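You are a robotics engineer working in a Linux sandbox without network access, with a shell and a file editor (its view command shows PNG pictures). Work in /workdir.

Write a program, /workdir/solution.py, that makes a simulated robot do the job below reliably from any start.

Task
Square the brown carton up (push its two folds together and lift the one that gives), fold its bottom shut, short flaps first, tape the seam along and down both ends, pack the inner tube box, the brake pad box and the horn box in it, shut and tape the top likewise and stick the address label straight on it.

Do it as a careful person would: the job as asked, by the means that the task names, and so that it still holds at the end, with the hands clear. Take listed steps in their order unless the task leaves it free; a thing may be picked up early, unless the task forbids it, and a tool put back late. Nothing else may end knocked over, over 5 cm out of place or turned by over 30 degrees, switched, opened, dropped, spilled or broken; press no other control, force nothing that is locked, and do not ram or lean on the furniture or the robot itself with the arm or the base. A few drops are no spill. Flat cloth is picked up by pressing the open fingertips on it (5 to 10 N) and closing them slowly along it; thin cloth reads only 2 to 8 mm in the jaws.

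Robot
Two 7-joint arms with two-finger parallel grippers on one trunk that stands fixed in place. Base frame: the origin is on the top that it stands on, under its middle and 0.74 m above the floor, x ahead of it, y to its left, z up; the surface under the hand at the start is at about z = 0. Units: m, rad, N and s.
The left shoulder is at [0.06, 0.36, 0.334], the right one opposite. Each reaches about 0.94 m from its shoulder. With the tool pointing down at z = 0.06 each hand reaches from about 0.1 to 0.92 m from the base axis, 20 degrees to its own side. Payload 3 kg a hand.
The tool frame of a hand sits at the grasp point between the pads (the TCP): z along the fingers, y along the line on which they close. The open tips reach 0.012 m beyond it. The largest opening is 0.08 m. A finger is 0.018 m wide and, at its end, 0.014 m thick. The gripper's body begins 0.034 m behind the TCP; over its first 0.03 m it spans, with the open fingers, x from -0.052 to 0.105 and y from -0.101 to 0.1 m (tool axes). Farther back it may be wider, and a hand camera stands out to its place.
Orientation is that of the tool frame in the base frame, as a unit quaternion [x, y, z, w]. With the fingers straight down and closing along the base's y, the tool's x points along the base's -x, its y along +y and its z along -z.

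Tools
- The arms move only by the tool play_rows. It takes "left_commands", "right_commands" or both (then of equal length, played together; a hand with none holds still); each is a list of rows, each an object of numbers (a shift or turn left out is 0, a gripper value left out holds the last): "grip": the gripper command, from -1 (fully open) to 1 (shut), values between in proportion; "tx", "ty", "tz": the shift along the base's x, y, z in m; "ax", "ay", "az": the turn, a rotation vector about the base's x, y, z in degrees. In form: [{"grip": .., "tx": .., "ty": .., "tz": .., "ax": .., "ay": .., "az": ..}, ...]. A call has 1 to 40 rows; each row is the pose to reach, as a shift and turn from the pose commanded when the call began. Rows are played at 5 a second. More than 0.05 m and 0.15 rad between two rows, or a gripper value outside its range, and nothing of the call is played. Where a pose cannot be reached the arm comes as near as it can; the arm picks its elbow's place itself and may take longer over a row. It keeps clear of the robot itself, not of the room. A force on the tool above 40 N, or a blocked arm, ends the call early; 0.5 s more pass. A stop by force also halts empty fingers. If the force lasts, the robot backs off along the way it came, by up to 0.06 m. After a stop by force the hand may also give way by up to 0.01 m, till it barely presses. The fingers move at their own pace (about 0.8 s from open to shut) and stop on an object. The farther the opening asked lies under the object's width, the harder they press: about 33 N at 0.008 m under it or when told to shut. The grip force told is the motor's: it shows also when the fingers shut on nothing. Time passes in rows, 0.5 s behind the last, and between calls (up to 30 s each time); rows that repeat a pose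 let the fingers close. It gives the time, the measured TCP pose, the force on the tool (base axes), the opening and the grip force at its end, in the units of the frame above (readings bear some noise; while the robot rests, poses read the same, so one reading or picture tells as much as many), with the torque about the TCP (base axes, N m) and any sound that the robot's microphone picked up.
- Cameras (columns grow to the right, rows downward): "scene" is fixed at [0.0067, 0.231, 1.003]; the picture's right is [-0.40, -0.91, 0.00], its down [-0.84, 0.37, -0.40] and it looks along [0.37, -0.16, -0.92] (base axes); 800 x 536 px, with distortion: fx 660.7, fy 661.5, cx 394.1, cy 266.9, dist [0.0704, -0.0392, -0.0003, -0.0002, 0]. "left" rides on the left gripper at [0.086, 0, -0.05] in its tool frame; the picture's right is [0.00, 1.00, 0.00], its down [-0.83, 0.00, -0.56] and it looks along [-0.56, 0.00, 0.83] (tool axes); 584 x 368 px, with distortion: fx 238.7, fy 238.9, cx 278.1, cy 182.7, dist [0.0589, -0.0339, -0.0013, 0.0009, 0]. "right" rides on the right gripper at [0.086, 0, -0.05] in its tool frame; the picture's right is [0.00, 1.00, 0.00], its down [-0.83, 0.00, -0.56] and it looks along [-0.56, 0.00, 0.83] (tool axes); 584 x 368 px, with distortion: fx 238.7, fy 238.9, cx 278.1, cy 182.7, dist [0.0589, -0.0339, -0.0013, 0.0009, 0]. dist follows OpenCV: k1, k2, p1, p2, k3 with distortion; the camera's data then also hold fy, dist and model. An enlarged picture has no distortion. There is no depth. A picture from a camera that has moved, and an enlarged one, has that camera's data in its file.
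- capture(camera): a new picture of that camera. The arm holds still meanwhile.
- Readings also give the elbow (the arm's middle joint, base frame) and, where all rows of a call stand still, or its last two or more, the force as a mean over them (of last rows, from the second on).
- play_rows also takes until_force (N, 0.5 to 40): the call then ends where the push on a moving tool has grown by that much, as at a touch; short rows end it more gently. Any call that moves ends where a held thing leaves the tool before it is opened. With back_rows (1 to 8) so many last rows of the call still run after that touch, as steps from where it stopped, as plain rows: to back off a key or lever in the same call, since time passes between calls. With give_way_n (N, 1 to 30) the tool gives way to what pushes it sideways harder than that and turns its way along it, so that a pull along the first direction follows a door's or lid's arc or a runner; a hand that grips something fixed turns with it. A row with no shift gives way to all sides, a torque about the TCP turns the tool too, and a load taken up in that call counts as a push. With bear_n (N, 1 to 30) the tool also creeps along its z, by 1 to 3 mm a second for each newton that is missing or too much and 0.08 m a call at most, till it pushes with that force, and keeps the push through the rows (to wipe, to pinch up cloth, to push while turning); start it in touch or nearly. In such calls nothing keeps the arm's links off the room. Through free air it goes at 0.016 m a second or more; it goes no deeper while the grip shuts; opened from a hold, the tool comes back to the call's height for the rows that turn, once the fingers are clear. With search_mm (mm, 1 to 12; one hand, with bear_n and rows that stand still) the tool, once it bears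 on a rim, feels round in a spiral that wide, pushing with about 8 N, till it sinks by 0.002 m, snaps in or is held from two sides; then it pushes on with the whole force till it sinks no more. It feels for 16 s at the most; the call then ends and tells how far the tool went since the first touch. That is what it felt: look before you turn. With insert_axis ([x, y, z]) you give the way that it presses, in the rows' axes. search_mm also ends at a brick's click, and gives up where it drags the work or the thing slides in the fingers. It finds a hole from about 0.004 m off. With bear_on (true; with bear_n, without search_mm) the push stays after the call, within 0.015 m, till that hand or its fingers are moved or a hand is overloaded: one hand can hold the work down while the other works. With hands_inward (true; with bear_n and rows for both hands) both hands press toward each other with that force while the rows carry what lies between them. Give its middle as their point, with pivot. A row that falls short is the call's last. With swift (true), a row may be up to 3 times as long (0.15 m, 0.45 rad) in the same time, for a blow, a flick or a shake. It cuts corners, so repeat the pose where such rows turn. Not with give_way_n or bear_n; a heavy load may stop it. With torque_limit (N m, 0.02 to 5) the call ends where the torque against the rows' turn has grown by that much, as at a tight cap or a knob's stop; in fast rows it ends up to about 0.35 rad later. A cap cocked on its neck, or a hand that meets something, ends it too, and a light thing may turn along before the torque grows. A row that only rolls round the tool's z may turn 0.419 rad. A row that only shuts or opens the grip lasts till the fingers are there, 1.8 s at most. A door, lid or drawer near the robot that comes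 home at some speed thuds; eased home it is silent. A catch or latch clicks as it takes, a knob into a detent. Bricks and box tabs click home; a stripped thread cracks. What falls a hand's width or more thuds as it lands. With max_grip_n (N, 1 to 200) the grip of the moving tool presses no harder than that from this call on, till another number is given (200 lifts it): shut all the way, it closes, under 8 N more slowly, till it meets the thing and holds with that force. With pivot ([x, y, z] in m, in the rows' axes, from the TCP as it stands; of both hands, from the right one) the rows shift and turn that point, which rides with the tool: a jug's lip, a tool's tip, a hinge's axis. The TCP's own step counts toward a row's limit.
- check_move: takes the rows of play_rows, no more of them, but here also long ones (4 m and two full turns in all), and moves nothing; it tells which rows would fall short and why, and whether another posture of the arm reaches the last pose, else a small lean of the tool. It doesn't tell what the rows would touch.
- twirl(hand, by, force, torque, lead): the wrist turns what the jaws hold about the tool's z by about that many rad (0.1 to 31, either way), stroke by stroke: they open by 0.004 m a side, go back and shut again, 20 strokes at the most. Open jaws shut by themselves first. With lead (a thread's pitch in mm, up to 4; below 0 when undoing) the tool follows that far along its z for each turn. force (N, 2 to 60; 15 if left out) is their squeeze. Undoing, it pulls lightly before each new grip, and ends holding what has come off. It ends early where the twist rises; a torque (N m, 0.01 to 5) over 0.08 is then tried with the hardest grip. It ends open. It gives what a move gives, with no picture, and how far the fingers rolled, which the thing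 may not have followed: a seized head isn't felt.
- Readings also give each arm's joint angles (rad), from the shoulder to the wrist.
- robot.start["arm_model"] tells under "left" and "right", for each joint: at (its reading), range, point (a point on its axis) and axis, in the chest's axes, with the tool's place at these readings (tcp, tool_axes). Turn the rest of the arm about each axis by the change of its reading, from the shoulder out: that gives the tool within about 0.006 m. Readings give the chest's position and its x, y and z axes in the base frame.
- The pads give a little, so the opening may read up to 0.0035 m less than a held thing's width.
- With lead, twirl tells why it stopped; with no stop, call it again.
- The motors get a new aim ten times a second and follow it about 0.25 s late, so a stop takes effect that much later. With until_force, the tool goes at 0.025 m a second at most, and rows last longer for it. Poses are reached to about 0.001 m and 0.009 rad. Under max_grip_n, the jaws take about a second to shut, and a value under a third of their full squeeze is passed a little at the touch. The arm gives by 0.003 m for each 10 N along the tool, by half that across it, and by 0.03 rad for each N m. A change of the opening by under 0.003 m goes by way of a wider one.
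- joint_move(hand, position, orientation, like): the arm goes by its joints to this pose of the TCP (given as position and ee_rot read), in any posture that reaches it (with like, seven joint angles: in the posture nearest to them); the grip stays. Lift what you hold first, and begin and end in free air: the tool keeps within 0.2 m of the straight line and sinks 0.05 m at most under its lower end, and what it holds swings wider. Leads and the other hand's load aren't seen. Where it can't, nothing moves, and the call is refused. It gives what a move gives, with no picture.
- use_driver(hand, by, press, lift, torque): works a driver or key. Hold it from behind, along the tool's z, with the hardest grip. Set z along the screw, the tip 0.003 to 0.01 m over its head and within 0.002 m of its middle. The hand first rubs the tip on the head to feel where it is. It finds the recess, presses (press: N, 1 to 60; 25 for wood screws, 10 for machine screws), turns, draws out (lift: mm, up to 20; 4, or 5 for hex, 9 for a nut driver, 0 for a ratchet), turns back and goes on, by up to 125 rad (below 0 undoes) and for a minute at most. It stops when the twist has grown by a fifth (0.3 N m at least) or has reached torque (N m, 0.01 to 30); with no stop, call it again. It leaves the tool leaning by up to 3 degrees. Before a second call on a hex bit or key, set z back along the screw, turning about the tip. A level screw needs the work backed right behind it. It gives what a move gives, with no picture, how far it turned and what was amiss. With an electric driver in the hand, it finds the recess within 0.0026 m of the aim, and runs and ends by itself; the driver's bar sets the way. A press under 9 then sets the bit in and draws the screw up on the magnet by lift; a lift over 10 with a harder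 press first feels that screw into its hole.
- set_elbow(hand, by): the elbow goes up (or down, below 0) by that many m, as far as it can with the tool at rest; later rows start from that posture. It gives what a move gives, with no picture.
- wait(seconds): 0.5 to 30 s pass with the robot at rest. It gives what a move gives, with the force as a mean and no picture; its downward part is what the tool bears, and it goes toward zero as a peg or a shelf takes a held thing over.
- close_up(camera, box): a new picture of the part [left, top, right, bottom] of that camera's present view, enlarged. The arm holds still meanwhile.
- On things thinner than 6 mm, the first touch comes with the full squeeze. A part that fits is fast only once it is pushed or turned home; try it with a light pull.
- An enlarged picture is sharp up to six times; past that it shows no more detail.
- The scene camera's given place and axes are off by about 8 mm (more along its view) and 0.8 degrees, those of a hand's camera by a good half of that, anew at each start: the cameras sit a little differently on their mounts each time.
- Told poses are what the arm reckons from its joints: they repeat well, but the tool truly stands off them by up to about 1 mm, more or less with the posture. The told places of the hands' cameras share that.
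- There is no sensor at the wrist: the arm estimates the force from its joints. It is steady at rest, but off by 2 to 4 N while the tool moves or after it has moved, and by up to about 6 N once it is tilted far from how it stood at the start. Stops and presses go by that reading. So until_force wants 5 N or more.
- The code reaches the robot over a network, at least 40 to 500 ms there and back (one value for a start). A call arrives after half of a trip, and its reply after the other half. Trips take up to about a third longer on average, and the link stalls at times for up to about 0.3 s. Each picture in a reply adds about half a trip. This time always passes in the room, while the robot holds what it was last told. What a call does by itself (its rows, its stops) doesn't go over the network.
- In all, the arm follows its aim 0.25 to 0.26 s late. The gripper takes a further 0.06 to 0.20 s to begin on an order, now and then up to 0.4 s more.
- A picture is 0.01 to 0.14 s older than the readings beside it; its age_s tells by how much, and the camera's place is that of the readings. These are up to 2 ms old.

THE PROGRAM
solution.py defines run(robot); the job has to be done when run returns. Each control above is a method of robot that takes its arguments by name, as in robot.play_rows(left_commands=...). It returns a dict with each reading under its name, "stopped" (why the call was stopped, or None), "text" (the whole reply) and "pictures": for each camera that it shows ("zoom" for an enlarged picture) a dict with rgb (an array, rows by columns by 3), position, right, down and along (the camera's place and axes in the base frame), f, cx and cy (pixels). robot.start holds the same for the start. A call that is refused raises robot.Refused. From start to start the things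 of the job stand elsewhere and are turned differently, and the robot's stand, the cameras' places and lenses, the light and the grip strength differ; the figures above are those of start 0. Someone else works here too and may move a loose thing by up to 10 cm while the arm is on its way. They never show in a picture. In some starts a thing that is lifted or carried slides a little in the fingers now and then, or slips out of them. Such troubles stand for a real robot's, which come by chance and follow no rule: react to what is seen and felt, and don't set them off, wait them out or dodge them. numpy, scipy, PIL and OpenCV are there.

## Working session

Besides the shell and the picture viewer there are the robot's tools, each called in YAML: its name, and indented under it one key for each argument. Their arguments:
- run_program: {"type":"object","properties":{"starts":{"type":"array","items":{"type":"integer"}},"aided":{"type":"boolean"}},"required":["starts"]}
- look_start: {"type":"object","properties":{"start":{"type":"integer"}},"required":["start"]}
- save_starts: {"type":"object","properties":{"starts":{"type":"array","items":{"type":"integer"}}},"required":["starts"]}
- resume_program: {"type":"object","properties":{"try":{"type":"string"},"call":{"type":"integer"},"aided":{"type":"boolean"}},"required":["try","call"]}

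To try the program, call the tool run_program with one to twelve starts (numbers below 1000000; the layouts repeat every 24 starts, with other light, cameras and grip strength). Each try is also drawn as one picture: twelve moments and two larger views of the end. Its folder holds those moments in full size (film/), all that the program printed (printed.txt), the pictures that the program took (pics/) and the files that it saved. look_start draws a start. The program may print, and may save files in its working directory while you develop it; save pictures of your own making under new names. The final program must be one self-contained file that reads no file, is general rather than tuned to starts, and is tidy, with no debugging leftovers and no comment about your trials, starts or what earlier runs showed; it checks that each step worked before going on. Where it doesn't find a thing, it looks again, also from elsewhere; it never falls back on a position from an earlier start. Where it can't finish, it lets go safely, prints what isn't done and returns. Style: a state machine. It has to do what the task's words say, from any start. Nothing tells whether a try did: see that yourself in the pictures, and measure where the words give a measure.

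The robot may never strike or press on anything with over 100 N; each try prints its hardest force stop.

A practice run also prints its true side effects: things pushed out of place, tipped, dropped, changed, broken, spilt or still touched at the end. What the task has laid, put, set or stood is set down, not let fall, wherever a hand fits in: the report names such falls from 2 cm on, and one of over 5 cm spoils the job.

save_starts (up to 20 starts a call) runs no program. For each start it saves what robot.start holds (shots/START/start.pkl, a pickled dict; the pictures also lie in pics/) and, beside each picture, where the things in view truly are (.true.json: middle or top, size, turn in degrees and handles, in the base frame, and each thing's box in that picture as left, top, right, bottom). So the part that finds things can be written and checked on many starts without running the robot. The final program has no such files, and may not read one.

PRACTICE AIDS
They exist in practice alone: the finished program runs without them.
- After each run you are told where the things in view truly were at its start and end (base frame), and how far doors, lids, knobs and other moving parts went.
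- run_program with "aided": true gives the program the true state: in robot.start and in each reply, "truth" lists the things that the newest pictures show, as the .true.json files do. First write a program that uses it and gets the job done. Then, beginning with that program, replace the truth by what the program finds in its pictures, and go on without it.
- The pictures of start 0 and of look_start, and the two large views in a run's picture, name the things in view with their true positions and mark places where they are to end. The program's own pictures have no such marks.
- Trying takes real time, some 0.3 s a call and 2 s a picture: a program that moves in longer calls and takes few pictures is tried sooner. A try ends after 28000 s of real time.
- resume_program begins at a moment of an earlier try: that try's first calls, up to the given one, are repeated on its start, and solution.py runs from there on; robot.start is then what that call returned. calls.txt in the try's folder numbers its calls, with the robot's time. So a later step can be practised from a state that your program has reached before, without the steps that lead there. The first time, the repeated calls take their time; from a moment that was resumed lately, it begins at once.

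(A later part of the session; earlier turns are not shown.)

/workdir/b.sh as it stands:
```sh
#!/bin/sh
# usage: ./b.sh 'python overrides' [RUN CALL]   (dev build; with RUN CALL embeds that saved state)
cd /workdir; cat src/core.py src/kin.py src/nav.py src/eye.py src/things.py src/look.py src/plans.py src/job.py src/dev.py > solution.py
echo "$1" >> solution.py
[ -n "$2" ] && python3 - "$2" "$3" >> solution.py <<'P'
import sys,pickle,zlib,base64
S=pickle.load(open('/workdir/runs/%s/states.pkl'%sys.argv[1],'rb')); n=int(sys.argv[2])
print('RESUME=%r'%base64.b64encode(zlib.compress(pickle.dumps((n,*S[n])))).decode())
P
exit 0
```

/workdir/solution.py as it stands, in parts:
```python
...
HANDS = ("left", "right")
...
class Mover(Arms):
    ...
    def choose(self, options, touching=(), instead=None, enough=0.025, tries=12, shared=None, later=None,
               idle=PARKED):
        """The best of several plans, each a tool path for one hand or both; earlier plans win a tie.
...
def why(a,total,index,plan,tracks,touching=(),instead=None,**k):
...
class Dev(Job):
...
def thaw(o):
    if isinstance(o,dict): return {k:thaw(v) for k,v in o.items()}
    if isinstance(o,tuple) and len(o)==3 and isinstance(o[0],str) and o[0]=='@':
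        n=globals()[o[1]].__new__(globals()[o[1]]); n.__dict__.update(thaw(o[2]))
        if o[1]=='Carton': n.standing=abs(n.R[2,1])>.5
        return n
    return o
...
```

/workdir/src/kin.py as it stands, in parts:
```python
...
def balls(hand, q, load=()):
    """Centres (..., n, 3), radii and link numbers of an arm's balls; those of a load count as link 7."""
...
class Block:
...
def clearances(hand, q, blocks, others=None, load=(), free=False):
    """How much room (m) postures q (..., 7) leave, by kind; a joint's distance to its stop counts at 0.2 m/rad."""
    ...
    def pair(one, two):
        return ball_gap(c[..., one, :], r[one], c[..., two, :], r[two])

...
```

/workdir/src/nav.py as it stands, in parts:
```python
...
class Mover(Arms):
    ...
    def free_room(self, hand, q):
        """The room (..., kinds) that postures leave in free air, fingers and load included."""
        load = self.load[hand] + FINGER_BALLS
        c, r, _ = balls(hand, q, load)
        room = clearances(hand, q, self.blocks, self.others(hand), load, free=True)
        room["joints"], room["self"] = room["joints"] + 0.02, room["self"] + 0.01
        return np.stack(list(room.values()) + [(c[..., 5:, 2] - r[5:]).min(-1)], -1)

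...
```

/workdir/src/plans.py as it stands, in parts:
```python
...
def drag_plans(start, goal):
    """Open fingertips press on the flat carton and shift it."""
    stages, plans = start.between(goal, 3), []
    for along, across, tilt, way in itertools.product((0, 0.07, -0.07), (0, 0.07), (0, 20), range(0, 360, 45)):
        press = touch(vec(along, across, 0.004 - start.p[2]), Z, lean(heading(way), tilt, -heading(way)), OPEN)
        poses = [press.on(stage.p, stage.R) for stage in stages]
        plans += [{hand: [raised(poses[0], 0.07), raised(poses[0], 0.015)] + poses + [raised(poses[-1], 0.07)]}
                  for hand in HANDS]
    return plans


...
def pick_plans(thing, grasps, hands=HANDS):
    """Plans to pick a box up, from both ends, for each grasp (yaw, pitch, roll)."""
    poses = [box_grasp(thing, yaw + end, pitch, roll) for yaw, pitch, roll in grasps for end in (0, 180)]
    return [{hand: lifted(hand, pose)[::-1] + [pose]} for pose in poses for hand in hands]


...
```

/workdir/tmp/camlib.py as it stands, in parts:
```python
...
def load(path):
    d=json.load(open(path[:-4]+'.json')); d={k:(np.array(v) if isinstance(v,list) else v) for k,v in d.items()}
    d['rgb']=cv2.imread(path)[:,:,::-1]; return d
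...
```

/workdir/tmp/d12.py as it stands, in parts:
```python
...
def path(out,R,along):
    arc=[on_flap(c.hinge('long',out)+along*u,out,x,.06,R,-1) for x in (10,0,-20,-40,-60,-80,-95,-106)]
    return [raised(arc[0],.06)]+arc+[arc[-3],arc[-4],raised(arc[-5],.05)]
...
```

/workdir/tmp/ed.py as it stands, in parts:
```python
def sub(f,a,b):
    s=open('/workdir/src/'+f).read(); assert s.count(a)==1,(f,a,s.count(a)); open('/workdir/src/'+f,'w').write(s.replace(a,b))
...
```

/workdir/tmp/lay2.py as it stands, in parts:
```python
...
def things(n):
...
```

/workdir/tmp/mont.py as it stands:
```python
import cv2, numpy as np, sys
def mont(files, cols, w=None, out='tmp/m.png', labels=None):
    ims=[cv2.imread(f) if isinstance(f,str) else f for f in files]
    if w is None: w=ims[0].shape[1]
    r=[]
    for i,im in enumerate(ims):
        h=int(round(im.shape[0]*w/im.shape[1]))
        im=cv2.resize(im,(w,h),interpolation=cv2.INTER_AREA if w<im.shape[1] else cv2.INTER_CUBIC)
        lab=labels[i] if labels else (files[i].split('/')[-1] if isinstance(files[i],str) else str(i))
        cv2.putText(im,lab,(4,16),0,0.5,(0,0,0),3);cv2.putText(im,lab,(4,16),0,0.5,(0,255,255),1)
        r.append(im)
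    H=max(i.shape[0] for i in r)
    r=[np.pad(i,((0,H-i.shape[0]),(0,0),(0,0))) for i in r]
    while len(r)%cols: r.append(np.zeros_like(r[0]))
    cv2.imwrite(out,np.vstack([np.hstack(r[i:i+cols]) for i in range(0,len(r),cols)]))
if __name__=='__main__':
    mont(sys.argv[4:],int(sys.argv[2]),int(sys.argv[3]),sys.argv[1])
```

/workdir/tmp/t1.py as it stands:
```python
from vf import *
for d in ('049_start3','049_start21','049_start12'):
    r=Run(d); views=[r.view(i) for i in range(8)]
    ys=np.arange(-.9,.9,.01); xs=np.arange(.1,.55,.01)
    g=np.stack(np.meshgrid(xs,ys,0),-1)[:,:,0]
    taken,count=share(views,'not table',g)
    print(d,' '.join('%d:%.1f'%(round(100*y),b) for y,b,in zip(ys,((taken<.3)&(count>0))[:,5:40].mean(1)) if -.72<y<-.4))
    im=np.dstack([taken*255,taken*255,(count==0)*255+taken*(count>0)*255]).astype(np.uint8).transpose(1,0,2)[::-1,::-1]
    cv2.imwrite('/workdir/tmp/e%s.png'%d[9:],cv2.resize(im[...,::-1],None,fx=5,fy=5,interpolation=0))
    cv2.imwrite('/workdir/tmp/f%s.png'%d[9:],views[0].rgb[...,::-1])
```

```bash
cd /workdir && ls runs/055_start7 runs/055_start7/pics runs/055_start7/film && cat runs/055_start7/printed.txt && tail -30 runs/055_start7/calls.txt | cut -c1-200 && cat tmp/lr.py tmp/x.sh dev/t1.py tmp/ed.py
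```

```text
runs/055_start7:
calls.txt
film
film.png
log.pkl
pics
printed.txt
solution.py
states.pkl
views.pkl

runs/055_start7/film:
00_649s.png
01_649s.png
02_649s.png
03_686s.png
04_686s.png
05_686s.png
06_686s.png
07_686s.png
08_686s.png
09_722s.png
10_722s.png
11_722s.png

runs/055_start7/pics:
331_right.json
331_right.png
335_right.json
335_right.png
342_right.json
342_right.png
355_left.json
355_left.png
360_left.json
360_left.png
257 tape: [#0 15 |r other arm 19@0/7 at gun roll 5] r-gun w22.0 hw20.3(x1.9 z0.1 a-0.3) [#0 25] hw21.1(x2.2 z-0.2 a2.1)
(-122, -50, 95) -130.1 -51.6 [6. 0.] rip
(-122, 0, 95) -128.0 0.2 [5. 0.] rip
(-126, 10, 95) -125.3 10.4 [-2. -1.] 
(-119, 9, 92) -121.5 9.7 [4. 2.] rip
(-80, 7, 92) -79.4 12.3 [ 2. 15.] rip
284 662.3 s wait
285 662.7 s capture
286 664.9 s play_rows
287 666.6 s play_rows
288 668.0 s wait
289 668.4 s capture
290 670.1 s play_rows
291 672.0 s play_rows
292 676.6 s joint_move
293 678.5 s joint_move
294 681.4 s joint_move
295 682.8 s wait
296 683.2 s capture
297 686.4 s play_rows
298 689.1 s play_rows
299 691.4 s play_rows
300 692.7 s play_rows
301 694.2 s play_rows
302 696.7 s play_rows
303 698.6 s play_rows
304 701.5 s joint_move
305 703.8 s joint_move
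306 705.7 s joint_move
307 707.1 s wait
308 707.5 s capture
309 710.8 s joint_move
310 715.9 s joint_move
311 719.5 s joint_move
312 720.9 s wait
313 721.3 s capture
# usage: lr.py RUN base a b hand [rows]  -> calls a..b (numbers as in calls.txt), carton truth
import pickle,sys,numpy as np
sys.path.insert(0,'/workdir'); import solution as S
np.set_printoptions(precision=0,suppress=True,linewidth=200)
L=[e for e in pickle.load(open('/workdir/runs/%s/log.pkl'%sys.argv[1],'rb')) if e[0]!='refused']; base=int(sys.argv[2]); hs=sys.argv[5].split(',')
T={}
for i,(n,k,r) in enumerate(L):
    for t in r.get('truth',[]): T[t['name']]=t
    if not int(sys.argv[3])<=i+base<=int(sys.argv[4]) or n in ('capture','close_up'): continue
    s='%d %s'%(i+base,n[:5])
    for h in hs:
        R=S.Rot.from_quat(r[h+'_ee_rot']).as_matrix()
        s+=' %s%s z%s F%s w%.1f'%(h[0],np.array(r[h+'_position'])*1e3,R[:,2]*100,np.array(r[h+'_wrist_force']),r[h+'_width']*1e3)
    f=S.fit_carton({t['name']:t for t in r.get('truth',[])})
    if f: s+=' C%s %.1f %s'%(f[0]*1e3,np.degrees(np.arctan2(f[1][1,0],f[1][0,0]))+90,f[3][int(f[1][2,1]>0)])
    for nm in sys.argv[6:]:
        s+=' '.join(' %s%s y%s t%s'%(nm,np.array(t['centre'])*1e3,t.get('yaw'),t.get('tilt')) for t in r.get('truth',[]) if nm in t['name'])
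    print(' '.join((s+' '+str(r.get('heard',''))+' '+str(r['stopped'] or '')[:80]).replace('.]',']').replace('. ',' ').split()))
#!/bin/sh
# usage: x.sh RUN CALL devfile 'PROG'
cd /workdir; ./b.sh 'ONCE=True' $1 $2; cat $3 >> solution.py; printf 'PROG="""%s"""\n' "$4" >> solution.py

np.set_printoptions(precision=1, suppress=True, linewidth=200)
def _tape(self):
    self.grip('right',OPEN)
    self.fetch_gun("right")
    legs = tape_legs(self.carton)
    self.approach([{"right": sum(legs.values(), [])}], -0.015, shared=7, instead={"carton": self.carton.body()})
    droop = 0.8 * (1 - self.handle_seen / max(self.handle_width("right", GRIP), 0.001))
    grip = Pose(GRIP.p, turn(Y, -droop) @ GRIP.R); c=self.carton
    self.go(right=tape_legs(c,grip)["come"], step=0.02, hold=3); free=self.force('right'); self.flush()
    def go(*W,**k):
        self.heard=''; self.move(right=[gun_pose(c,grip,w[0]/1e3,w[1]/1e3,w[2]) for w in W],**k); q=self.pose('right')
        r=(q.p+q.R@(-grip.R.T@grip.p)-c.top())*1e3
        print(W[-1],'%.1f %.1f'%(r@c.along,r[2]),(self.force('right')-free)[1:].round(),self.heard)
    exec(PROG,{**globals(),**locals()})
    return 'done'
Dev.tape=_tape
def sub(f,a,b):
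    s=open('/workdir/src/'+f).read(); assert s.count(a)==1,(f,a,s.count(a)); open('/workdir/src/'+f,'w').write(s.replace(a,b))
def cut(f,a,b,new=''):
    s=open('/workdir/src/'+f).read(); assert s.count(a)==1,(f,a,s.count(a)); i=s.index(a); j=s.index(b,i+len(a)); open('/workdir/src/'+f,'w').write(s[:i]+new+s[j:])
```

```bash
cd /workdir && cat src/kin.py
```

```text
# Arm geometry. Joint readings are mapped onto the usual link frames of the arm.
SHOULDER = {"left": vec(0.06, 0.36, 0.334), "right": vec(0.06, -0.36, 0.334)}
UPPER, FORE, CRANK, WRIST, HAND = 0.316, 0.384, 0.0825, 0.088, 0.2072
JOINT_LO = vec(-2.862, -1.728, -2.862, 0.105, -2.862, -0.2, -3.648)
JOINT_HI = vec(2.862, 1.728, 2.862, 3.037, 2.862, 3.124, 2.077)
PARKED = vec(-0.42, -0.3, 0, 2.18, 0, 1.26, -0.42)
MIRROR, FLIP = np.diag([1.0, -1.0, 1.0]), np.diag([-1.0, 1.0, -1.0])


def _rot(axis, q):
    c, s = np.cos(q), np.sin(q)
    R = np.zeros(np.shape(q) + (3, 3))
    i, j = (axis + 1) % 3, (axis + 2) % 3
    R[..., axis, axis] = 1
    R[..., i, i], R[..., i, j], R[..., j, i], R[..., j, j] = c, -s, s, c
    return R


def links(q):
    """Origin and axes of the right arm's seven links and of its tool, from the shoulder, for q (..., 7)."""
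    o = np.zeros(q.shape[:-1] + (3,))
    R1 = _rot(2, q[..., 0])
    R2 = R1 @ _rot(1, q[..., 1])
    R3 = R2 @ _rot(2, q[..., 2])
    elbow = R3 @ vec(CRANK, 0, UPPER)
    R4 = R3 @ _rot(1, q[..., 3])
    wrist = elbow + R4 @ vec(-CRANK, 0, FORE)
    R5 = R4 @ _rot(2, q[..., 4])
    R6 = R5 @ _rot(1, q[..., 5] - math.pi)
    flange = wrist + R6 @ vec(WRIST, 0, 0)
    R7 = R6 @ _rot(2, -q[..., 6]) @ FLIP
    return [(o, R1), (o, R2), (o, R3), (elbow, R4), (wrist, R5), (wrist, R6), (flange + R7[..., 2] * HAND, R7)]


def as_right(hand, pose):
    """A tool pose from the shoulder; the left arm's is mirrored so that one model serves both."""
    p, R = pose.p - SHOULDER[hand], pose.R
    return (MIRROR @ p, MIRROR @ R @ MIRROR) if hand == "left" else (p, R)


def forward(hand, q):
    p, R = links(np.asarray(q, float))[-1]
    if hand == "left":
        p, R = MIRROR @ p, MIRROR @ R @ MIRROR
    return Pose(p + SHOULDER[hand], R)


def follow(hand, q, poses):
    """The joints (len(poses), n, 7) along a tool path from n start postures, moving the joints least."""
    out = []
    for pose in poses:
        p, R = as_right(hand, pose)
        for _ in range(3):
            L = links(q)
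            tcp, axes = L[-1]
            spin = np.stack([M[..., k] for (_, M), k in zip(L, (2, 1, 2, 1, 2, 1, 2))], -2)
            arms = tcp[:, None] - np.stack([o for o, _ in L], -2)
            J = np.concatenate([np.cross(spin, arms), spin], -1)
            error = np.concatenate([p - tcp, 0.5 * np.cross(axes, R[None], axis=1).sum(-1)], -1)
            step = np.linalg.solve(J.swapaxes(1, 2) @ J + 1e-5 * np.eye(6), error[..., None])
            q = q + np.clip((J @ step)[..., 0], -0.4, 0.4)
        lost = np.linalg.norm(links(q)[-1][0] - p, axis=-1) > 0.002
        q = np.where(lost[:, None], JOINT_HI + 1, q)
        out.append(q)
    return np.array(out)


def postures(hand, pose, spacing=0.04):
    """The joint solutions (n, 7) for a tool pose, sampled along the last joint."""
    p, R = as_right(hand, pose)
    q7 = np.arange(JOINT_LO[6], JOINT_HI[6], spacing)
    R6 = R @ FLIP @ _rot(2, q7)
    wrist = p - HAND * R[:, 2] - WRIST * R6[..., 0]
    la, lb = math.hypot(CRANK, UPPER), math.hypot(CRANK, FORE)
    out = []
    with np.errstate(invalid="ignore"):
        q4 = math.atan2(CRANK, UPPER) + math.atan2(CRANK, FORE) + np.arccos(
            (np.sum(wrist ** 2, -1) - la ** 2 - lb ** 2) / (2 * la * lb))
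        v4 = _rot(1, -q4) @ vec(CRANK, 0, UPPER) + vec(-CRANK, 0, FORE)
        v6 = np.einsum("nij,ni->nj", R6, wrist)
        mid, half = np.arctan2(-v6[:, 0], v6[:, 2]), np.arccos(v4[:, 2] / np.hypot(v6[:, 0], v6[:, 2]))
        for b in (mid + half, mid - half):
            w = np.einsum("nij,nj->ni", _rot(1, b), v6)
            q5 = np.arctan2(0, v4[:, 0]) - np.arctan2(w[:, 1], w[:, 0])
            R3 = R6 @ _rot(1, -b) @ _rot(2, -q5) @ _rot(1, -q4)
            for s in (1, -1):
                q = np.stack([np.arctan2(s * R3[:, 1, 2], s * R3[:, 0, 2]), s * np.arccos(np.clip(R3[:, 2, 2], -1, 1)),
                              np.arctan2(s * R3[:, 2, 1], -s * R3[:, 2, 0]), q4, q5, b + math.pi, q7], -1)
                out.append(JOINT_LO + (q - JOINT_LO) % (2 * math.pi))
    out = np.concatenate(out)
    return out[np.all(out <= JOINT_HI, -1)]


# Balls (x, y, z, radius) that cover the links; keyed by the link's number, 6 is the hand.
BALLS = {
    0: [(-0.025, 0, -0.3, 0.1), (0, 0, -0.25, 0.074), (0, 0, -0.19, 0.07), (0, 0, -0.11, 0.07), (0, 0.068, 0, 0.07), (0, -0.068, 0, 0.07)],
    2: [(0, 0, 0.09, 0.07), (0, 0, 0.16, 0.062), (0, 0, 0.22, 0.062), (0.04, 0, 0.28, 0.07),
        (CRANK, 0.055, UPPER, 0.06), (CRANK, -0.055, UPPER, 0.06)],
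    3: [(-0.05, 0, 0.04, 0.068), (-CRANK, 0, 0.11, 0.06), (-CRANK, 0, 0.17, 0.058)],
    4: [(0, 0.05, -0.16, 0.04), (0, 0.075, -0.11, 0.038), (0, 0.08, -0.06, 0.04), (0, 0.07, 0, 0.055)],
    5: [(0, 0, 0, 0.052), (0.045, 0, 0, 0.05), (WRIST, 0, 0.04, 0.047), (WRIST, 0, -0.02, 0.047),
        (WRIST, 0, -0.07, 0.047)],
    6: [(0, y, z, 0.025) for y in (-0.082, -0.04, 0, 0.04, 0.082) for z in (-0.055, -0.09)]
    + [(0.092, 0, -0.067, 0.025), (0.055, 0, -0.085, 0.012), (-0.04, 0, -0.064, 0.024),
       (-0.06, 0.06, -0.125, 0.022), (-0.06, -0.06, -0.125, 0.022)],
}
FINGER_BALLS = [(0, y, 0, 0.014) for y in (-0.047, 0, 0.047)]
POLE = np.array([(0.018 - 0.2 * z, 0, z, 0.022) for z in np.arange(0.09, 1.0, 0.035)]
                + [(x, 0, 0.06, 0.045) for x in (-0.05, 0, 0.05)])


def balls(hand, q, load=()):
    """Centres (..., n, 3), radii and link numbers of an arm's balls; those of a load count as link 7."""
    L, centres, radii, owner = links(q), [], [], []
    for k, group in list(BALLS.items()) + ([(7, load)] if len(load) else []):
        b = np.array(group, float)
        if hand == "left" and k == 7:
            b[:, 1] *= -1
        o, R = L[min(k, 6)]
        centres.append(o[..., None, :] + b[:, :3] @ R.swapaxes(-1, -2))
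        radii.append(b[:, 3])
        owner.append(np.full(len(b), k))
    centres = np.concatenate(centres, -2)
    if hand == "left":
        centres = centres @ MIRROR
    return centres + SHOULDER[hand], np.concatenate(radii), np.concatenate(owner)


def ball_gap(a, ra, b, rb):
    square = (a * a).sum(-1)[..., None] + (b * b).sum(-1)[..., None, :] - 2 * a @ b.swapaxes(-1, -2)
    return (np.sqrt(np.maximum(square, 0)) - ra[:, None] - rb).min((-1, -2))


class Block:
    """A box in the room: its middle, its axes and its size."""

    def __init__(self, p, R, size):
        self.p, self.R, self.size = np.array(p, float), np.array(R, float), np.array(size, float)

    def at(self, *local):
        return self.p + self.R @ vec(*local)

    def distance(self, points):
        d = np.abs((points - self.p) @ self.R) - self.size / 2
        return np.linalg.norm(np.maximum(d, 0), axis=-1) + np.minimum(d.max(-1), 0)


def _skin(lo, hi, spacing=0.02):
    grid = np.stack(np.meshgrid(*[np.linspace(a, b, 2 + int((b - a) / spacing)) for a, b in zip(lo, hi)]), -1)
    grid = grid.reshape(-1, 3)
    return grid[((grid == lo) | (grid == hi)).any(1)]


HAND_PARTS = np.array([((-0.02, -0.103, -0.112), (0.02, 0.103, -0.034)),
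                       ((-0.052, -0.018, -0.083), (-0.02, 0.018, -0.045)),
                       ((0.075, -0.018, -0.085), (0.11, 0.018, -0.05))])
HAND_SKIN = np.concatenate([_skin(lo, hi) for lo, hi in HAND_PARTS])
FINGER_SKIN = _skin((-0.009, 0, -0.03), (0.009, 0.014, 0.012))


def hand_room(poses, blocks, touching=()):
    """The room between the hand and the things along a path; the fingers may touch the things named."""
    body = np.array([q.p + HAND_SKIN @ q.R.T for q in poses])
    fingers = []
    for q in poses:
        finger = FINGER_SKIN + Y * (0.04 if q.grip is None else 0.02 * (1 - q.grip))
        fingers.append(q.p + np.concatenate([finger, finger @ MIRROR]) @ q.R.T)
    whole = np.concatenate([body, fingers], 1)
    room = {"hand at table": body[..., 2].min()}
    for name, block in blocks.items():
        room["hand at " + name] = block.distance(body if name in touching else whole).min()
    return room


def hands_apart(plan):
    """The least room between the two hands' bodies at the waypoints of a plan."""
    if len(plan) < 2:
        return 1.0
    points = np.array([(a.p + HAND_SKIN @ a.R.T - b.p) @ b.R for a, b in zip(*plan.values())])
    return min(Block((lo + hi) / 2, np.eye(3), hi - lo).distance(points).min() for lo, hi in HAND_PARTS)


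def clearances(hand, q, blocks, others=None, load=(), free=False):
    """How much room (m) postures q (..., 7) leave, by kind; a joint's distance to its stop counts at 0.2 m/rad."""
    c, r, k = balls(hand, q, load)

    def pair(one, two):
        return ball_gap(c[..., one, :], r[one], c[..., two, :], r[two])

    moving, arm = k > 0, (k > 0) & (k < 6)
    room = {"joints": 0.2 * np.minimum(q - JOINT_LO, JOINT_HI - q).min(-1),
            "self": np.minimum(np.minimum(pair(k >= 4, k == 0), pair(k >= 6, (k == 2) | (k == 3))) - 0.01,
                               pair(k >= 6, k == 4) + 0.015),
            "pole": ball_gap(c[..., moving, :], r[moving], POLE[:, :3], POLE[:, 3]),
            "table": (c[..., arm, 2] - r[arm]).min(-1) - 0.02,
            "wall": (0.74 - c[..., 0] - r).min(-1)}
    coarse = moving if free else arm
    for name, block in blocks.items():
        room[name] = (block.distance(c[..., coarse, :]) - r[coarse]).min(-1)
    if others is not None:
        room["other arm"] = ball_gap(c[..., moving, :], r[moving], *others) - 0.01
    return room


def least(room):
    return np.min(list(room.values()), 0)


def stride(a, b, step=0.04, spin=0.13):
    """How many steps lie between two poses."""
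    return max(np.linalg.norm(a.p - b.p) / step, np.linalg.norm(rotvec(b.R @ a.R.T)) / spin)


def dense(plan, step=0.04, spin=0.13):
    """Tool paths cut into short steps, the same number for both hands."""
    out = {h: [ways[0]] for h, ways in plan.items()}
    for i in range(1, max(map(len, plan.values()))):
        legs = {h: (out[h][-1], ways[min(i, len(ways) - 1)]) for h, ways in plan.items()}
        n = max(1, math.ceil(max(stride(a, b, step, spin) for a, b in legs.values()) - 1e-6))
        for h, (a, b) in legs.items():
            out[h] += [a.toward(b, (k + 1) / n) for k in range(n)]
    return out


def arms_apart(left, right, loads):
    """The room between the arms in these postures; what is left between the hands themselves does not count."""
    (a, ra, ka), (b, rb, kb) = balls("left", left, loads["left"]), balls("right", right, loads["right"])
    return np.minimum(ball_gap(a[..., (ka > 0) & (ka != 6), :], ra[(ka > 0) & (ka != 6)], b, rb),
                      ball_gap(a[..., ka == 6, :], ra[ka == 6], b[..., kb != 6, :], rb[kb != 6])) - 0.01
```

```bash
cd /workdir && ./b.sh '' && python3 tmp/lr.py 055_start7 279 298 313 left,right | cut -c1-260; python3 tmp/mont.py tmp/m.png 2 584 runs/055_start7/pics/355_left.png runs/055_start7/pics/360_left.png runs/055_start7/film/08_686s.png runs/055_start7/film/11_722s.png
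```

```text
298 play_ l[268 -77 198] z[ 49 29 -82] F[ 2 -1 9] w79.8 r[266 174 319] z[-97 -4 22] F[-2 7 -4] w22.0 C[272 2 131] 3.7 [90 90 90 90] rip
299 play_ l[268 -77 198] z[ 49 29 -82] F[ 1 -1 9] w79.8 r[266 174 370] z[-97 -4 22] F[-2 6 -4] w22.0 C[272 2 131] 3.6 [90 90 90 90] rip
300 play_ l[268 -77 198] z[ 49 29 -82] F[ 2 -1 9] w79.8 r[266 176 379] z[-97 -4 22] F[-2 -1 -5] w22.0 C[272 2 131] 3.7 [90 90 90 90]
301 play_ l[268 -77 198] z[ 49 29 -82] F[ 2 -0 10] w79.8 r[266 161 381] z[-97 -5 23] F[-3 5 -2] w22.0 C[272 2 131] 3.7 [90 90 90 90] rip
302 play_ l[268 -77 198] z[ 49 29 -82] F[ 1 -1 9] w79.8 r[267 122 383] z[-97 -4 23] F[-1 3 11] w22.0 C[272 2 131] 3.7 [90 90 90 90] rip
303 play_ l[268 -75 285] z[ 49 28 -82] F[1 1 0] w79.8 r[267 122 383] z[-97 -4 23] F[-2 2 11] w22.0 C[272 2 131] 3.7 [90 90 90 90]
304 joint l[302 -5 603] z[ 89 -10 -45] F[-0 0 1] w79.8 r[268 122 383] z[-97 -4 23] F[-2 1 11] w22.0 C[272 2 131] 3.7 [90 90 90 90]
305 joint l[306 350 355] z[-10 -23 -97] F[0 0 1] w79.8 r[268 122 383] z[-97 -4 23] F[-2 2 12] w22.0 C[272 2 131] 3.7 [90 90 90 90]
306 joint l[295 278 312] z[-10 -55 -83] F[ 0 -0 -0] w79.8 r[267 121 383] z[-97 -4 23] F[-2 2 11] w22.0 C[272 2 131] 3.7 [90 90 90 90]
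307 wait l[295 279 312] z[-10 -55 -83] F[ 0 0 -0] w79.8 r[267 122 383] z[-97 -4 23] F[-2 2 11] w22.0 C[272 2 131] 3.7 [90 90 90 90]
309 joint l[346 349 277] z[ 7 -50 -86] F[-1 2 -1] w79.8 r[267 121 383] z[-97 -4 23] F[-3 2 12] w22.0 C[273 2 131] 3.7 [nan 90 90 90]
310 joint l[204 118 648] z[ 92 -13 -36] F[ 2 -2 -1] w79.8 r[269 122 378] z[-97 -5 22] F[-1 0 -4] w22.0 C[274 -60 132] 0.6 [nan 90 90 90] rip
311 joint l[107 106 311] z[ 55 5 -83] F[1 0 1] w79.8 r[269 122 378] z[-97 -5 22] F[-0 1 -5] w22.0 C[274 -60 132] 0.6 [nan 90 90 90]
312 wait l[107 106 312] z[ 55 5 -83] F[0 0 1] w79.8 r[269 122 378] z[-97 -5 22] F[-0 0 -5] w22.0 C[274 -60 132] 0.6 [nan 90 90 90]
```

View /workdir/tmp/m.png

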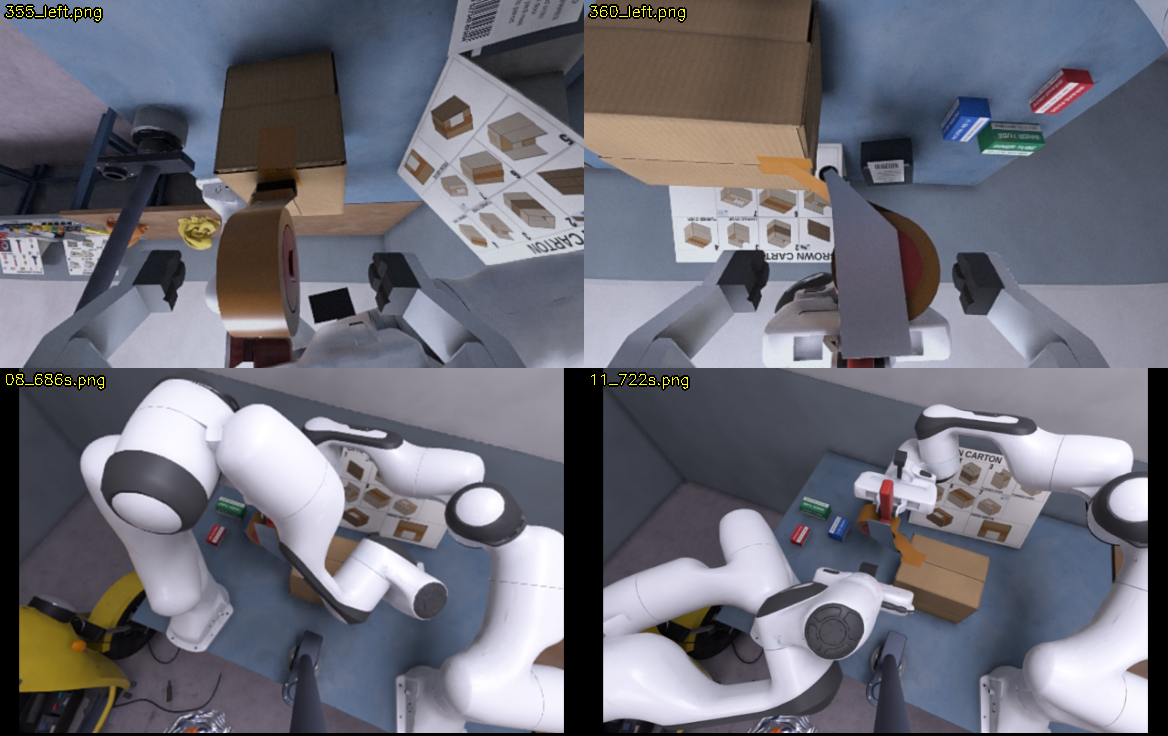

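```bash
cd /workdir && grep -rn "check_move" dev/*.py tmp/*.py | head -5; grep -l "check_move" runs/*/calls.txt | head; ls runs | tail -30 | tr '\n' ' '
```

```text
runs/004_start22/calls.txt
041_start1 041_start10 041_start11 041_start2 041_start3 041_start4 041_start5 041_start6 041_start7 041_start8 041_start9 042_start12 043_start12 044_start12 045_start12 046_start12 047_start12 048_start12 049_start12 049_start21 049_start3 050_start12 050_start3 051_start21 051_start3 051_start7 052_start7 053_start7 054_start7 055_start7 
```

```bash
cd /workdir && grep -n "check_move" runs/004_start22/solution.py; cat runs/004_start22/printed.txt | cut -c1-600 | head -20; cat runs/051_start21/printed.txt; cat runs/051_start3/printed.txt; cat runs/051_start7/printed.txt
```

```text
20:    r=robot.check_move(right_commands=[{'tz':0.01},{'tx':0.9}]); print(r)
 0.0802
right_grip_force: 0.1
right_joint angles: [0.024, 0.0, -0.024, 2.295, 0.0, 0.848, 0.0]
right_elbow: [0.142, -0.3599, 0.6501]
right joints allow a turn about the tool's z of: [1.92, -3.491]
chest position: [-0.0, -0.0001, 0.3341]
chest axes: [[1.0, 0.0, 0.0], [0.0, 1.0, 0.0], [0.0, 0.0, 1.0]]
['stopped', 'text', 'clock', 'left_position', 'left_ee_rot', 'left_wrist_force', 'left_moment', 'left_width', 'left_grip_force', 'left_joint angles', 'left_elbow', 'right_position', 'right_ee_rot', 'right_wrist_force', 'right_moment', 'right_width', 'right_grip_force', 'right_joint angles', 'right_elbow', "right joints allow a turn about the tool's z of", 'chest position', 'chest axes', 'truth', 'pictures'] []
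{'stopped': None, 'text': 'right hand would fall short: row 2 (row 2: the arm is stretched; short by 0.617 m and 0.0 rad; no clear posture reaches the last pose from here)', 'right hand would fall short': 'row 2 (row 2: the arm is stretched; short by 0.617 m and 0.0 rad; no clear posture reaches the last pose from here)', 'truth': [{'name': 'brown carton', 'centre': [0.22, 0.058, 0.002], 'size': [0.23, 0.101, 0.004], 'yaw': -85.0, 'tilt': 0, 'foot_top_z': [0.0, 0.004]}, {'name': 'inner tube box', 'centre': [0.179, 0.248, 0.025], 'size': [0.105, 0.052, 0.05], 'yaw': 149.0, 'tilt': 0, 'foot_top_
[0.089, -0.487, 0.059, 2.513, 0.028, 1.114, 0.131]
[ 0.37701208 -0.393       0.31030072]
[-0.096, -0.284, 0.016, 2.403, -0.035, 1.616, -0.072]
[{'name': 'red tape gun', 'centre': [0.334, -0.393, 0.029], 'size': [0.307, 0.125, 0.058], 'yaw': -23.0, 'tilt': 0, 'foot_top_z': [0.0, 0.058], 'handles': [[0.241, -0.372, 0.029]]}]
[ 0.434      -0.46601208  0.19030072]
[-0.534, -0.068, 0.056, 2.555, 0.616, 1.052, 0.672]
[{'name': 'red tape gun', 'centre': [0.334, -0.393, 0.029], 'size': [0.307, 0.125, 0.058], 'yaw': -23.0, 'tilt': 0, 'foot_top_z': [0.0, 0.058], 'handles': [[0.241, -0.372, 0.029]]}]
[ 0.434      -0.23246391  0.10868407]
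[0.75, 0.632, -0.003, 2.121, -0.827, 1.717, -0.286]
[{'name': 'red tape gun', 'centre': [0.334, -0.393, 0.029], 'size': [0.307, 0.125, 0.058], 'yaw': -23.0, 'tilt': 0, 'foot_top_z': [0.0, 0.058], 'handles': [[0.241, -0.372, 0.029]]}]
[ 0.54031688 -0.4366731   0.1671451 ]
0 survey: ends[-63.  56.]
30 make_room: horn  err(-0.4,1.1,1) m0.68 [#3 15] l-horn w54.7 put[44. 43.]
49 make_room: brake err(-1.3,-0.9,-0) m0.68 [#82 9 |l self 9@4/5]
make_room: left hand out of reach, approached as far as the arm can
CRASH RuntimeError('no recovery') 
0 survey: ends[-63.  55.]
30 make_room: inner err(-3.4,0.5,-0) m0.60 [#1 15] r-inne w50.8 put[32. 30.]
50 make_room: gun err(-1.8,-0.7,0) m0.84 [#0 5 |r joints 5@3/7 at gun roll 5] r-gun w22.0 hw20.4(x2.0 z0.2 a-0.1) put[ 30. -51.]
75 make_room: [#0 25]
make_room: stopped in row 2 (left hand): the force on the tool passed its limit at 40 N (the readings are from after the stop); the commanded pose is now the measured one
CRASH RuntimeError('no recovery') 
0 survey: ends[-63.  56.]
30 make_room: brake err(-0.2,0.5,1) m0.88 [#7 15] l-brak w45.6 put[29. 45.]
50 make_room: horn  err(-0.8,0.5,0) m0.63 [#0 15] l-horn w54.7 put[37. 33.]
68 make_room: inner err(0.3,-0.4,-0) m0.90 [#6 15] l-inne w50.9 put[42. 45.]
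86 make_room: gun err(-2.6,0.1,0) m0.90 [#0 12 |r joints 12@3/7 at gun roll 5] r-gun w22.0 hw20.4(x2.9 z0.3 a-0.2) put[ 29. -47.]
109 make_room: [#0 25] (331,-89,2 a2 m0.96) err(-0.8,-0.3,0.4,0.2 a0)
129 square: [#0 15] (329,-8,3 a89 m0.93) err(-0.6,0.4,0.4,0.1 a0)
157 invert: [#5 20] (276,2,1 a87 m0.87) err(1.3,0.4,0.9,-0.1 a0) fl[0 2 1 0]/[0 0 0 0]
184 spread_long: [#1 17] (270,2,1 a87 m0.91) err(-1.0,0.7,0.8,-0.1 a0) fl[ 0 -60 1 -61]/[ 0 -60 0 -60]
210 fold_short: [#2 25] (269,2,-0 a88 m0.82) err(-0.8,0.6,0.8,-0.2 a0) fl[ 73 -59 69 -37]/[ 72 -60 73 -60]
228 fold_long: [#0 25] [#3 22] (273,1,3 a88 m0.77) err(-0.1,0.2,1.2,-0.1 a0) fl[90 90 88 90]/[90 90 90 90]
257 tape: gun err(-2.3,0.4,0) m0.86 [#0 15 |r other arm 19@0/7 at gun roll 5] r-gun w22.0 hw20.5(x2.4 z-0.1 a0.0) [#0 25] hw20.1(x3.3 z-1.3 a0.7) [#1 25] put[ 30. -42.]
300 check_tape: (272,2,4 a88 m0.88) err(-0.1,-0.1,0.8,-0.0 a0) fl[89 84 87 85]/[90 90 90 90]
check_tape: the tape does not cover the seam and both ends
CRASH RuntimeError('no recovery') 
```

```bash
cd /workdir && cat tmp/all.sh; sed -n 1,200p tmp/dry.py | head -70; python3 tmp/lr.py 051_start21 0 55 70 left brake | cut -c1-250 | tail -8
```

```text
#!/bin/sh
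# dry-run the given starts, two at a time
cd /workdir; for n in "$@"; do echo $n; done | OMP_NUM_THREADS=1 OPENBLAS_NUM_THREADS=1 xargs -P2 -I{} sh -c 'python3 tmp/dry.py {} > tmp/o{}.txt 2>&1'
"""Kinematic dry run of solution.py: python3 tmp/dry.py START"""
import sys,pickle,json,glob,numpy as np
g={'__name__':'sol'}; exec(compile(open('/workdir/solution.py').read(),'solution.py','exec'),g)
Rot=g['Rot']; Pose=g['Pose']
GUNS={}
class Robot:
    class Refused(Exception): pass
    dry_=True
    def __init__(s,n,log=None,call=None):
        s.start=pickle.load(open('/workdir/shots/%d/start.pkl'%n,'rb')); T={}
        for f in glob.glob('/workdir/shots/%d/pics/*.true.json'%n):
            for t in json.load(open(f))['things']: T[t['name']]=t
        import lay2; T=lay2.things(n)
        if 'brown carton' not in T:
            q=T['brown carton inside']; a=np.radians(q['yaw']); T['brown carton']=dict(name='brown carton',centre=[q.get('centre',q.get('top'))[0]-.0445*np.sin(a),q.get('centre',q.get('top'))[1]+.0445*np.cos(a),0],yaw=q['yaw'])
        if 'red tape gun' not in T: T['red tape gun']=dict(centre=[.33,T['brown carton']['centre'][1]-.39,.029],yaw=0); print('(gun guessed)')
        for k in T: T[k]['name']=k
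        s.start['truth']=list(T.values())
        if log:
            L=pickle.load(open(log+'/log.pkl','rb'))
            for e in L[:call%len(L)+1]: s.start.update(e[2])
        s.q={h:np.array(s.start[h+'_joint angles']) for h in g['HANDS']}; s.t=0; s.w={h:.08 for h in s.q}
        s.cmd={h:g['forward'](h,s.q[h]) for h in s.q}
    def rep(s,**k):
        r=dict(s.start); r.update(stopped=None,text='',clock=s.t,heard='rip snap',left_wrist_force=[0,15,0],right_wrist_force=[0,-15,0])
        for h in s.q:
            P=g['forward'](h,s.q[h]); r[h+'_position']=P.p.tolist(); r[h+'_ee_rot']=Rot.from_matrix(P.R).as_quat().tolist(); r[h+'_joint angles']=s.q[h].tolist(); r[h+'_width']=s.w[h]
        r.update(k); return r
    def play_rows(s,left_commands=None,right_commands=None,swift=False,**o):
        extra={}
        for h,rows in (('left',left_commands),('right',right_commands)):
            if not rows: continue
            assert len(rows)<=40
            c=s.cmd[h]; last=c
            for i,r in enumerate(rows):
                P=Pose(c.p+[r.get(k,0) for k in ('tx','ty','tz')],Rot.from_rotvec(np.radians([r.get(k,0) for k in ('ax','ay','az')])).as_matrix()@c.R)
                k=3 if swift else 1
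                if np.linalg.norm(P.p-last.p)>0.05*k or np.linalg.norm(g['rotvec'](P.R@last.R.T))>0.15*k: raise s.Refused('row too long')
                q=g['follow'](h,s.q[h][None],[P])[0,0]
                if (q>g['JOINT_HI']).any() or (q<g['JOINT_LO']-[0,0,0,0,0,.376,0]).any():
                    extra[h+' hand out of reach']=1; print('   short',h,i,np.round(s.q[h],2).tolist(),np.round(q,2).tolist()); last=g['forward'](h,s.q[h]); break
                s.q[h]=q; last=P
                if 'grip' in r: s.w[h]=max((r['grip']>0.9)*(0.022 if P.p[2]>.06 or s.job.state=='tape' or min(b.distance(P.p) for b in s.job.things['gun'].blocks('gun').values())<.01 else .048),(1-r['grip'])*.04)
            s.cmd[h]=last
        s.t+=0.2*len(left_commands or right_commands)+.5
        return s.rep(**extra)
    def joint_move(s,hand,position,orientation,like=None):
        P=Pose(position,Rot.from_quat(orientation).as_matrix()); Q=g['postures'](hand,P,0.01); like=s.q[hand] if like is None else like
        s.q[hand]=Q[np.linalg.norm(Q-like,axis=1).argmin()]; s.cmd[hand]=P; s.t+=3; return s.rep()
    def __getattr__(s,n): return lambda **k:s.rep()
if __name__=='__main__':
    g['run'](Robot(int(sys.argv[1]),*([sys.argv[2],int(sys.argv[3])] if len(sys.argv)>2 else [])))
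59 joint l[484 550 415] z[ 0 -0 -100] F[-1 0 0] w79.8 brake[ 35 227 15] y60.0 t0
60 joint l[484 550 415] z[ 0 -0 -100] F[-2 -1 1] w79.8 brake[ 35 227 15] y60.0 t0
61 joint l[333 48 625] z[ 41 -9 -91] F[-1 -2 2] w79.8 brake[ 35 227 15] y60.0 t0
62 joint l[-114 144 704] z[-24 -46 -86] F[ 0 -2 1] w79.8 brake[ 35 227 15] y60.0 t0
63 joint l[ 26 179 127] z[ 49 41 -77] F[-1 -3 1] w79.8 C[291 -8 6] 11.2 [nan nan 0 0] brake[ 35 227 15] y60.0 t0
64 play_ l[ 26 179 127] z[ 49 41 -77] F[-2 -2 1] w79.8 C[291 -8 6] 11.2 [nan nan 0 0] brake[ 35 227 15] y60.0 t0
65 wait l[ 26 179 127] z[ 49 41 -77] F[-2 -2 0] w79.8 C[291 -8 6] 11.2 [nan nan 0 0] brake[ 35 227 15] y60.0 t0
67 play_ l[ 31 212 94] z[ 49 41 -77] F[-3 -2 1] w79.8 C[291 -8 6] 11.2 [nan nan 0 0] brake[ 35 227 15] y60.0 t0
```

```bash
cd /workdir && cat > tmp/q1.py <<'E'
import pickle,sys,numpy as np
sys.path.insert(0,'/workdir'); import solution as S
np.set_printoptions(precision=3,suppress=True,linewidth=200)
L=[e for e in pickle.load(open('/workdir/runs/051_start21/log.pkl','rb')) if e[0]!='refused']
n,k,r=L[-1]; print(r['text'][:500])
q=np.array(r['left_joint angles']); print(q)
c,rr,o=S.balls('left',q,S.FINGER_BALLS)
D=np.linalg.norm(c[:,None]-c[None],axis=-1)-rr[:,None]-rr[None]
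P=sorted((D[i,j],i,j) for i in range(len(c)) for j in range(len(c)) if o[i]>=4 and o[j]<=o[i]-2 and not(o[i]==6 and o[j]==5) and not (o[i]==7 and o[j]>=5))
for d,i,j in P[:8]: print('%.3f'%d,o[i],c[i],o[j],c[j])
print(S.clearances('left',q,{}))
E
python3 tmp/q1.py; python3 tmp/mont.py tmp/m.png 2 700 $(ls runs/051_start21/film/*.png | tail -1) $(ls runs/051_start21/pics/*.png | tail -1)
```

```text
clock: 144.8
left_position: [0.0313, 0.2116, 0.0935]
left_ee_rot: [0.885, 0.318, 0.321, -0.117]
left_wrist_force: [-2.9, -1.7, 1.4]
left_moment: [0.15, -0.22, -0.1]
left_width: 0.0798
left_grip_force: 0.2
left_joint angles: [0.984, -1.395, 1.81, 2.967, 1.112, 1.581, -1.222]
left_elbow: [-0.1811, 0.5779, 0.3698]
left hand out of reach, approached as far as the arm can: row 4 (row 4: the arm would meet the robot's body; short by 0.01 m and 0.0 rad)
right_position: [0.4848, -0.5486, 0.4157]
right_e
[ 0.984 -1.395  1.81   2.967  1.112  1.581 -1.222]
0.021 6 [-0.104  0.177  0.151] 4 [-0.16   0.191  0.23 ]
0.038 6 [0.053 0.229 0.204] 0 [0.06  0.36  0.224]
0.039 7 [0.002 0.248 0.094] 0 [0.046 0.381 0.034]
0.039 7 [0.002 0.248 0.094] 0 [0.06  0.36  0.084]
0.045 6 [-0.065  0.238  0.163] 4 [-0.16   0.191  0.23 ]
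0.049 6 [0.053 0.229 0.204] 0 [0.06  0.36  0.144]
0.050 5 [-0.106  0.205  0.272] 0 [0.003 0.322 0.334]
0.052 7 [0.002 0.248 0.094] 0 [0.06  0.36  0.144]
{'joints': np.float64(0.013999999999999969), 'self': np.float64(0.027881624260628908), 'pole': np.float64(0.04210224527151587), 'table': np.float64(0.13176429254379893), 'wall': np.float64(0.5533751208678195)}
```

View /workdir/tmp/m.png

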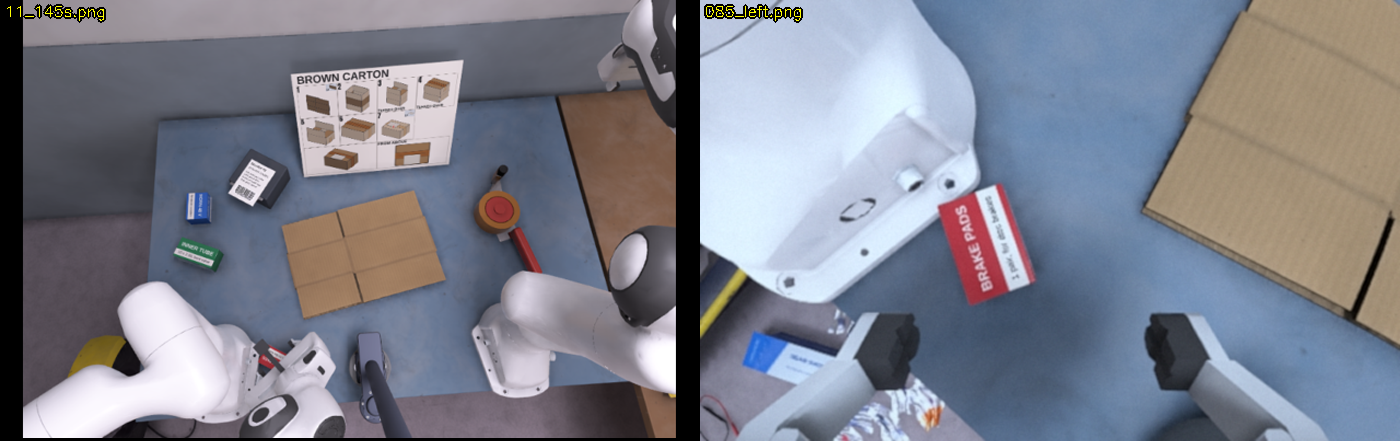

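```bash
cd /workdir && python3 - <<'E'
import sys; sys.path.insert(0,'tmp')
from ed import *
sub('kin.py',"""    0: [(-0.025, 0, -0.3, 0.1), (0, 0, -0.25, 0.074), (0, 0, -0.19, 0.07), (0, 0, -0.11, 0.07), (0, 0.068, 0, 0.07), (0, -0.068, 0, 0.07)],""",
"""    0: [(-0.085, 0, -0.28, 0.088), (-0.025, 0, -0.3, 0.1), (0, 0, -0.25, 0.074), (0, 0, -0.19, 0.07), (0, 0, -0.11, 0.07),
        (0, 0.068, 0, 0.07), (0, -0.068, 0, 0.07)],""")
sub('plans.py',"0.004 - start.p[2]","0.0058 - start.p[2]")
E
./b.sh ''; cat > tmp/q2.py <<'E'
import pickle,sys,numpy as np,itertools
sys.path.insert(0,'/workdir'); import solution as S
from solution import *
class R: start=pickle.load(open('/workdir/shots/21/start.pkl','rb'))
a=Dev(R); st=pickle.load(open('/workdir/runs/051_start21/states.pkl','rb'))[49]; a.__dict__.update(thaw(st[1]))
b=a.things['brake pad box']; print(b.p,np.degrees(b.yaw))
out=[]
for g in itertools.product((0,20,-20,35,-35,90,70,110),(0,20,-20,40,-40,55,-55),(0,12,-12,22,-22)):
  for h in HANDS:
    for k,pl in enumerate(pick_plans(b,[g],(h,))):
        r,p,t=a.choose([pl],touching=('brake pad box',),enough=.03)
        if r>0.004: out.append((r,g,h,k,why(a,0,0,p,t,('brake pad box',))))
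for o in sorted(out,key=lambda o:-o[0])[:25]: print('%.1f'%(1e3*o[0]),*o[1:])
E
time python3 tmp/q2.py
```

```text
[0. 0. 0.] 151.72630423726827
18.8 (70, 55, 0) left 1 #0 0 |l pole 19@0/5
13.5 (70, 40, 0) left 1 #0 0 |l pole 13@0/5
7.8 (-35, 55, 0) right 0 #0 0 |r pole 9@4/5 at brake pad box 3
6.6 (35, 55, 0) left 1 #0 0 |l self 7@4/5 at brake pad box 3
6.2 (70, 40, -12) left 1 #0 0 |l self 6@3/5
real	0m12.617s
user	0m11.960s
sys	0m0.396s
```

```bash
cd /workdir && sed -i "s/^b=a.things\['brake pad box'\]; print.*/b=a.things['brake pad box']; print(b.p*1e3,b.match); b=b.placed((.035,.227,.015),turn(Z,rad(60))); a.note('brake pad box',b)/" tmp/q2.py && python3 tmp/q2.py
```

```text
[ 15. 221.  15.] 0.6274509803921569
15.8 (70, 55, 0) left 0 #0 0 |l self 16@4/5
9.1 (-20, 40, 0) left 0 #0 0 |l joints 9@2/5
7.8 (-35, 55, 0) left 0 #0 0 |l self 9@4/5 at brake pad box 3
5.5 (20, 40, 12) left 0 #0 0 |l self 5@3/5 at brake pad box 2
4.9 (70, 55, 0) right 0 #0 0 |r other arm 5@4/5
```

```bash
cd /workdir && python3 - <<'E'
import sys; sys.path.insert(0,'tmp')
from ed import *
sub('kin.py',"""    0: [(-0.085, 0, -0.28, 0.088), (-0.025, 0, -0.3, 0.1), (0, 0, -0.25, 0.074), (0, 0, -0.19, 0.07), (0, 0, -0.11, 0.07),
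        (0, 0.068, 0, 0.07), (0, -0.068, 0, 0.07)],""",
"""    -1: [(-0.085, 0, -0.28, 0.088), (-0.025, 0, -0.3, 0.1), (0, 0, -0.25, 0.074), (0, 0, -0.19, 0.07)],
    0: [(0, 0, -0.11, 0.07), (0, 0.068, 0, 0.07), (0, -0.068, 0, 0.07)],""")
sub('kin.py',"keyed by the link's number, 6 is the hand.","keyed by the link's number, -1 is the base and 6 the hand.")
sub('kin.py',"        o, R = L[min(k, 6)]\n","        o, R = L[min(k, 6)] if k >= 0 else (L[0][0], np.eye(3))\n")
sub('kin.py',"pair(k >= 4, k == 0)","pair(k >= 4, k <= 0)")
sub('nav.py',"c, r, _ = balls(hand, q, load)","c, r, k = balls(hand, q, load)")
sub('nav.py',"(c[..., 5:, 2] - r[5:]).min(-1)","(c[..., k > 0, 2] - r[k > 0]).min(-1)")
E
./b.sh ''; sed -i 's/(0,20,-20,35,-35,90,70,110),(0,20,-20,40,-40,55,-55),(0,12,-12,22,-22)/(0,20,-20,35,-35,45,-45,90,80,100),(0,20,-20,40,-40,55,-55,65,-65),(0,12,-12,22,-22)/' tmp/q2.py; python3 tmp/q2.py
```

```text
[ 15. 221.  15.] 0.6274509803921569
6.4 (45, 40, 0) right 0 #0 0 |r other arm 6@4/5
5.9 (45, 40, -12) right 0 #0 0 |r other arm 15@4/5 at brake pad box 2
5.6 (20, 40, -12) right 0 #0 0 |r other arm 6@4/5 at brake pad box 4
5.5 (20, 40, 12) left 0 #0 0 |l self 5@3/5 at brake pad box 2
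5.1 (20, 40, 12) right 0 #0 0 |r other arm 5@0/5 at brake pad box 2
4.4 (35, 40, 0) right 0 #0 0 |r other arm 4@4/5
```

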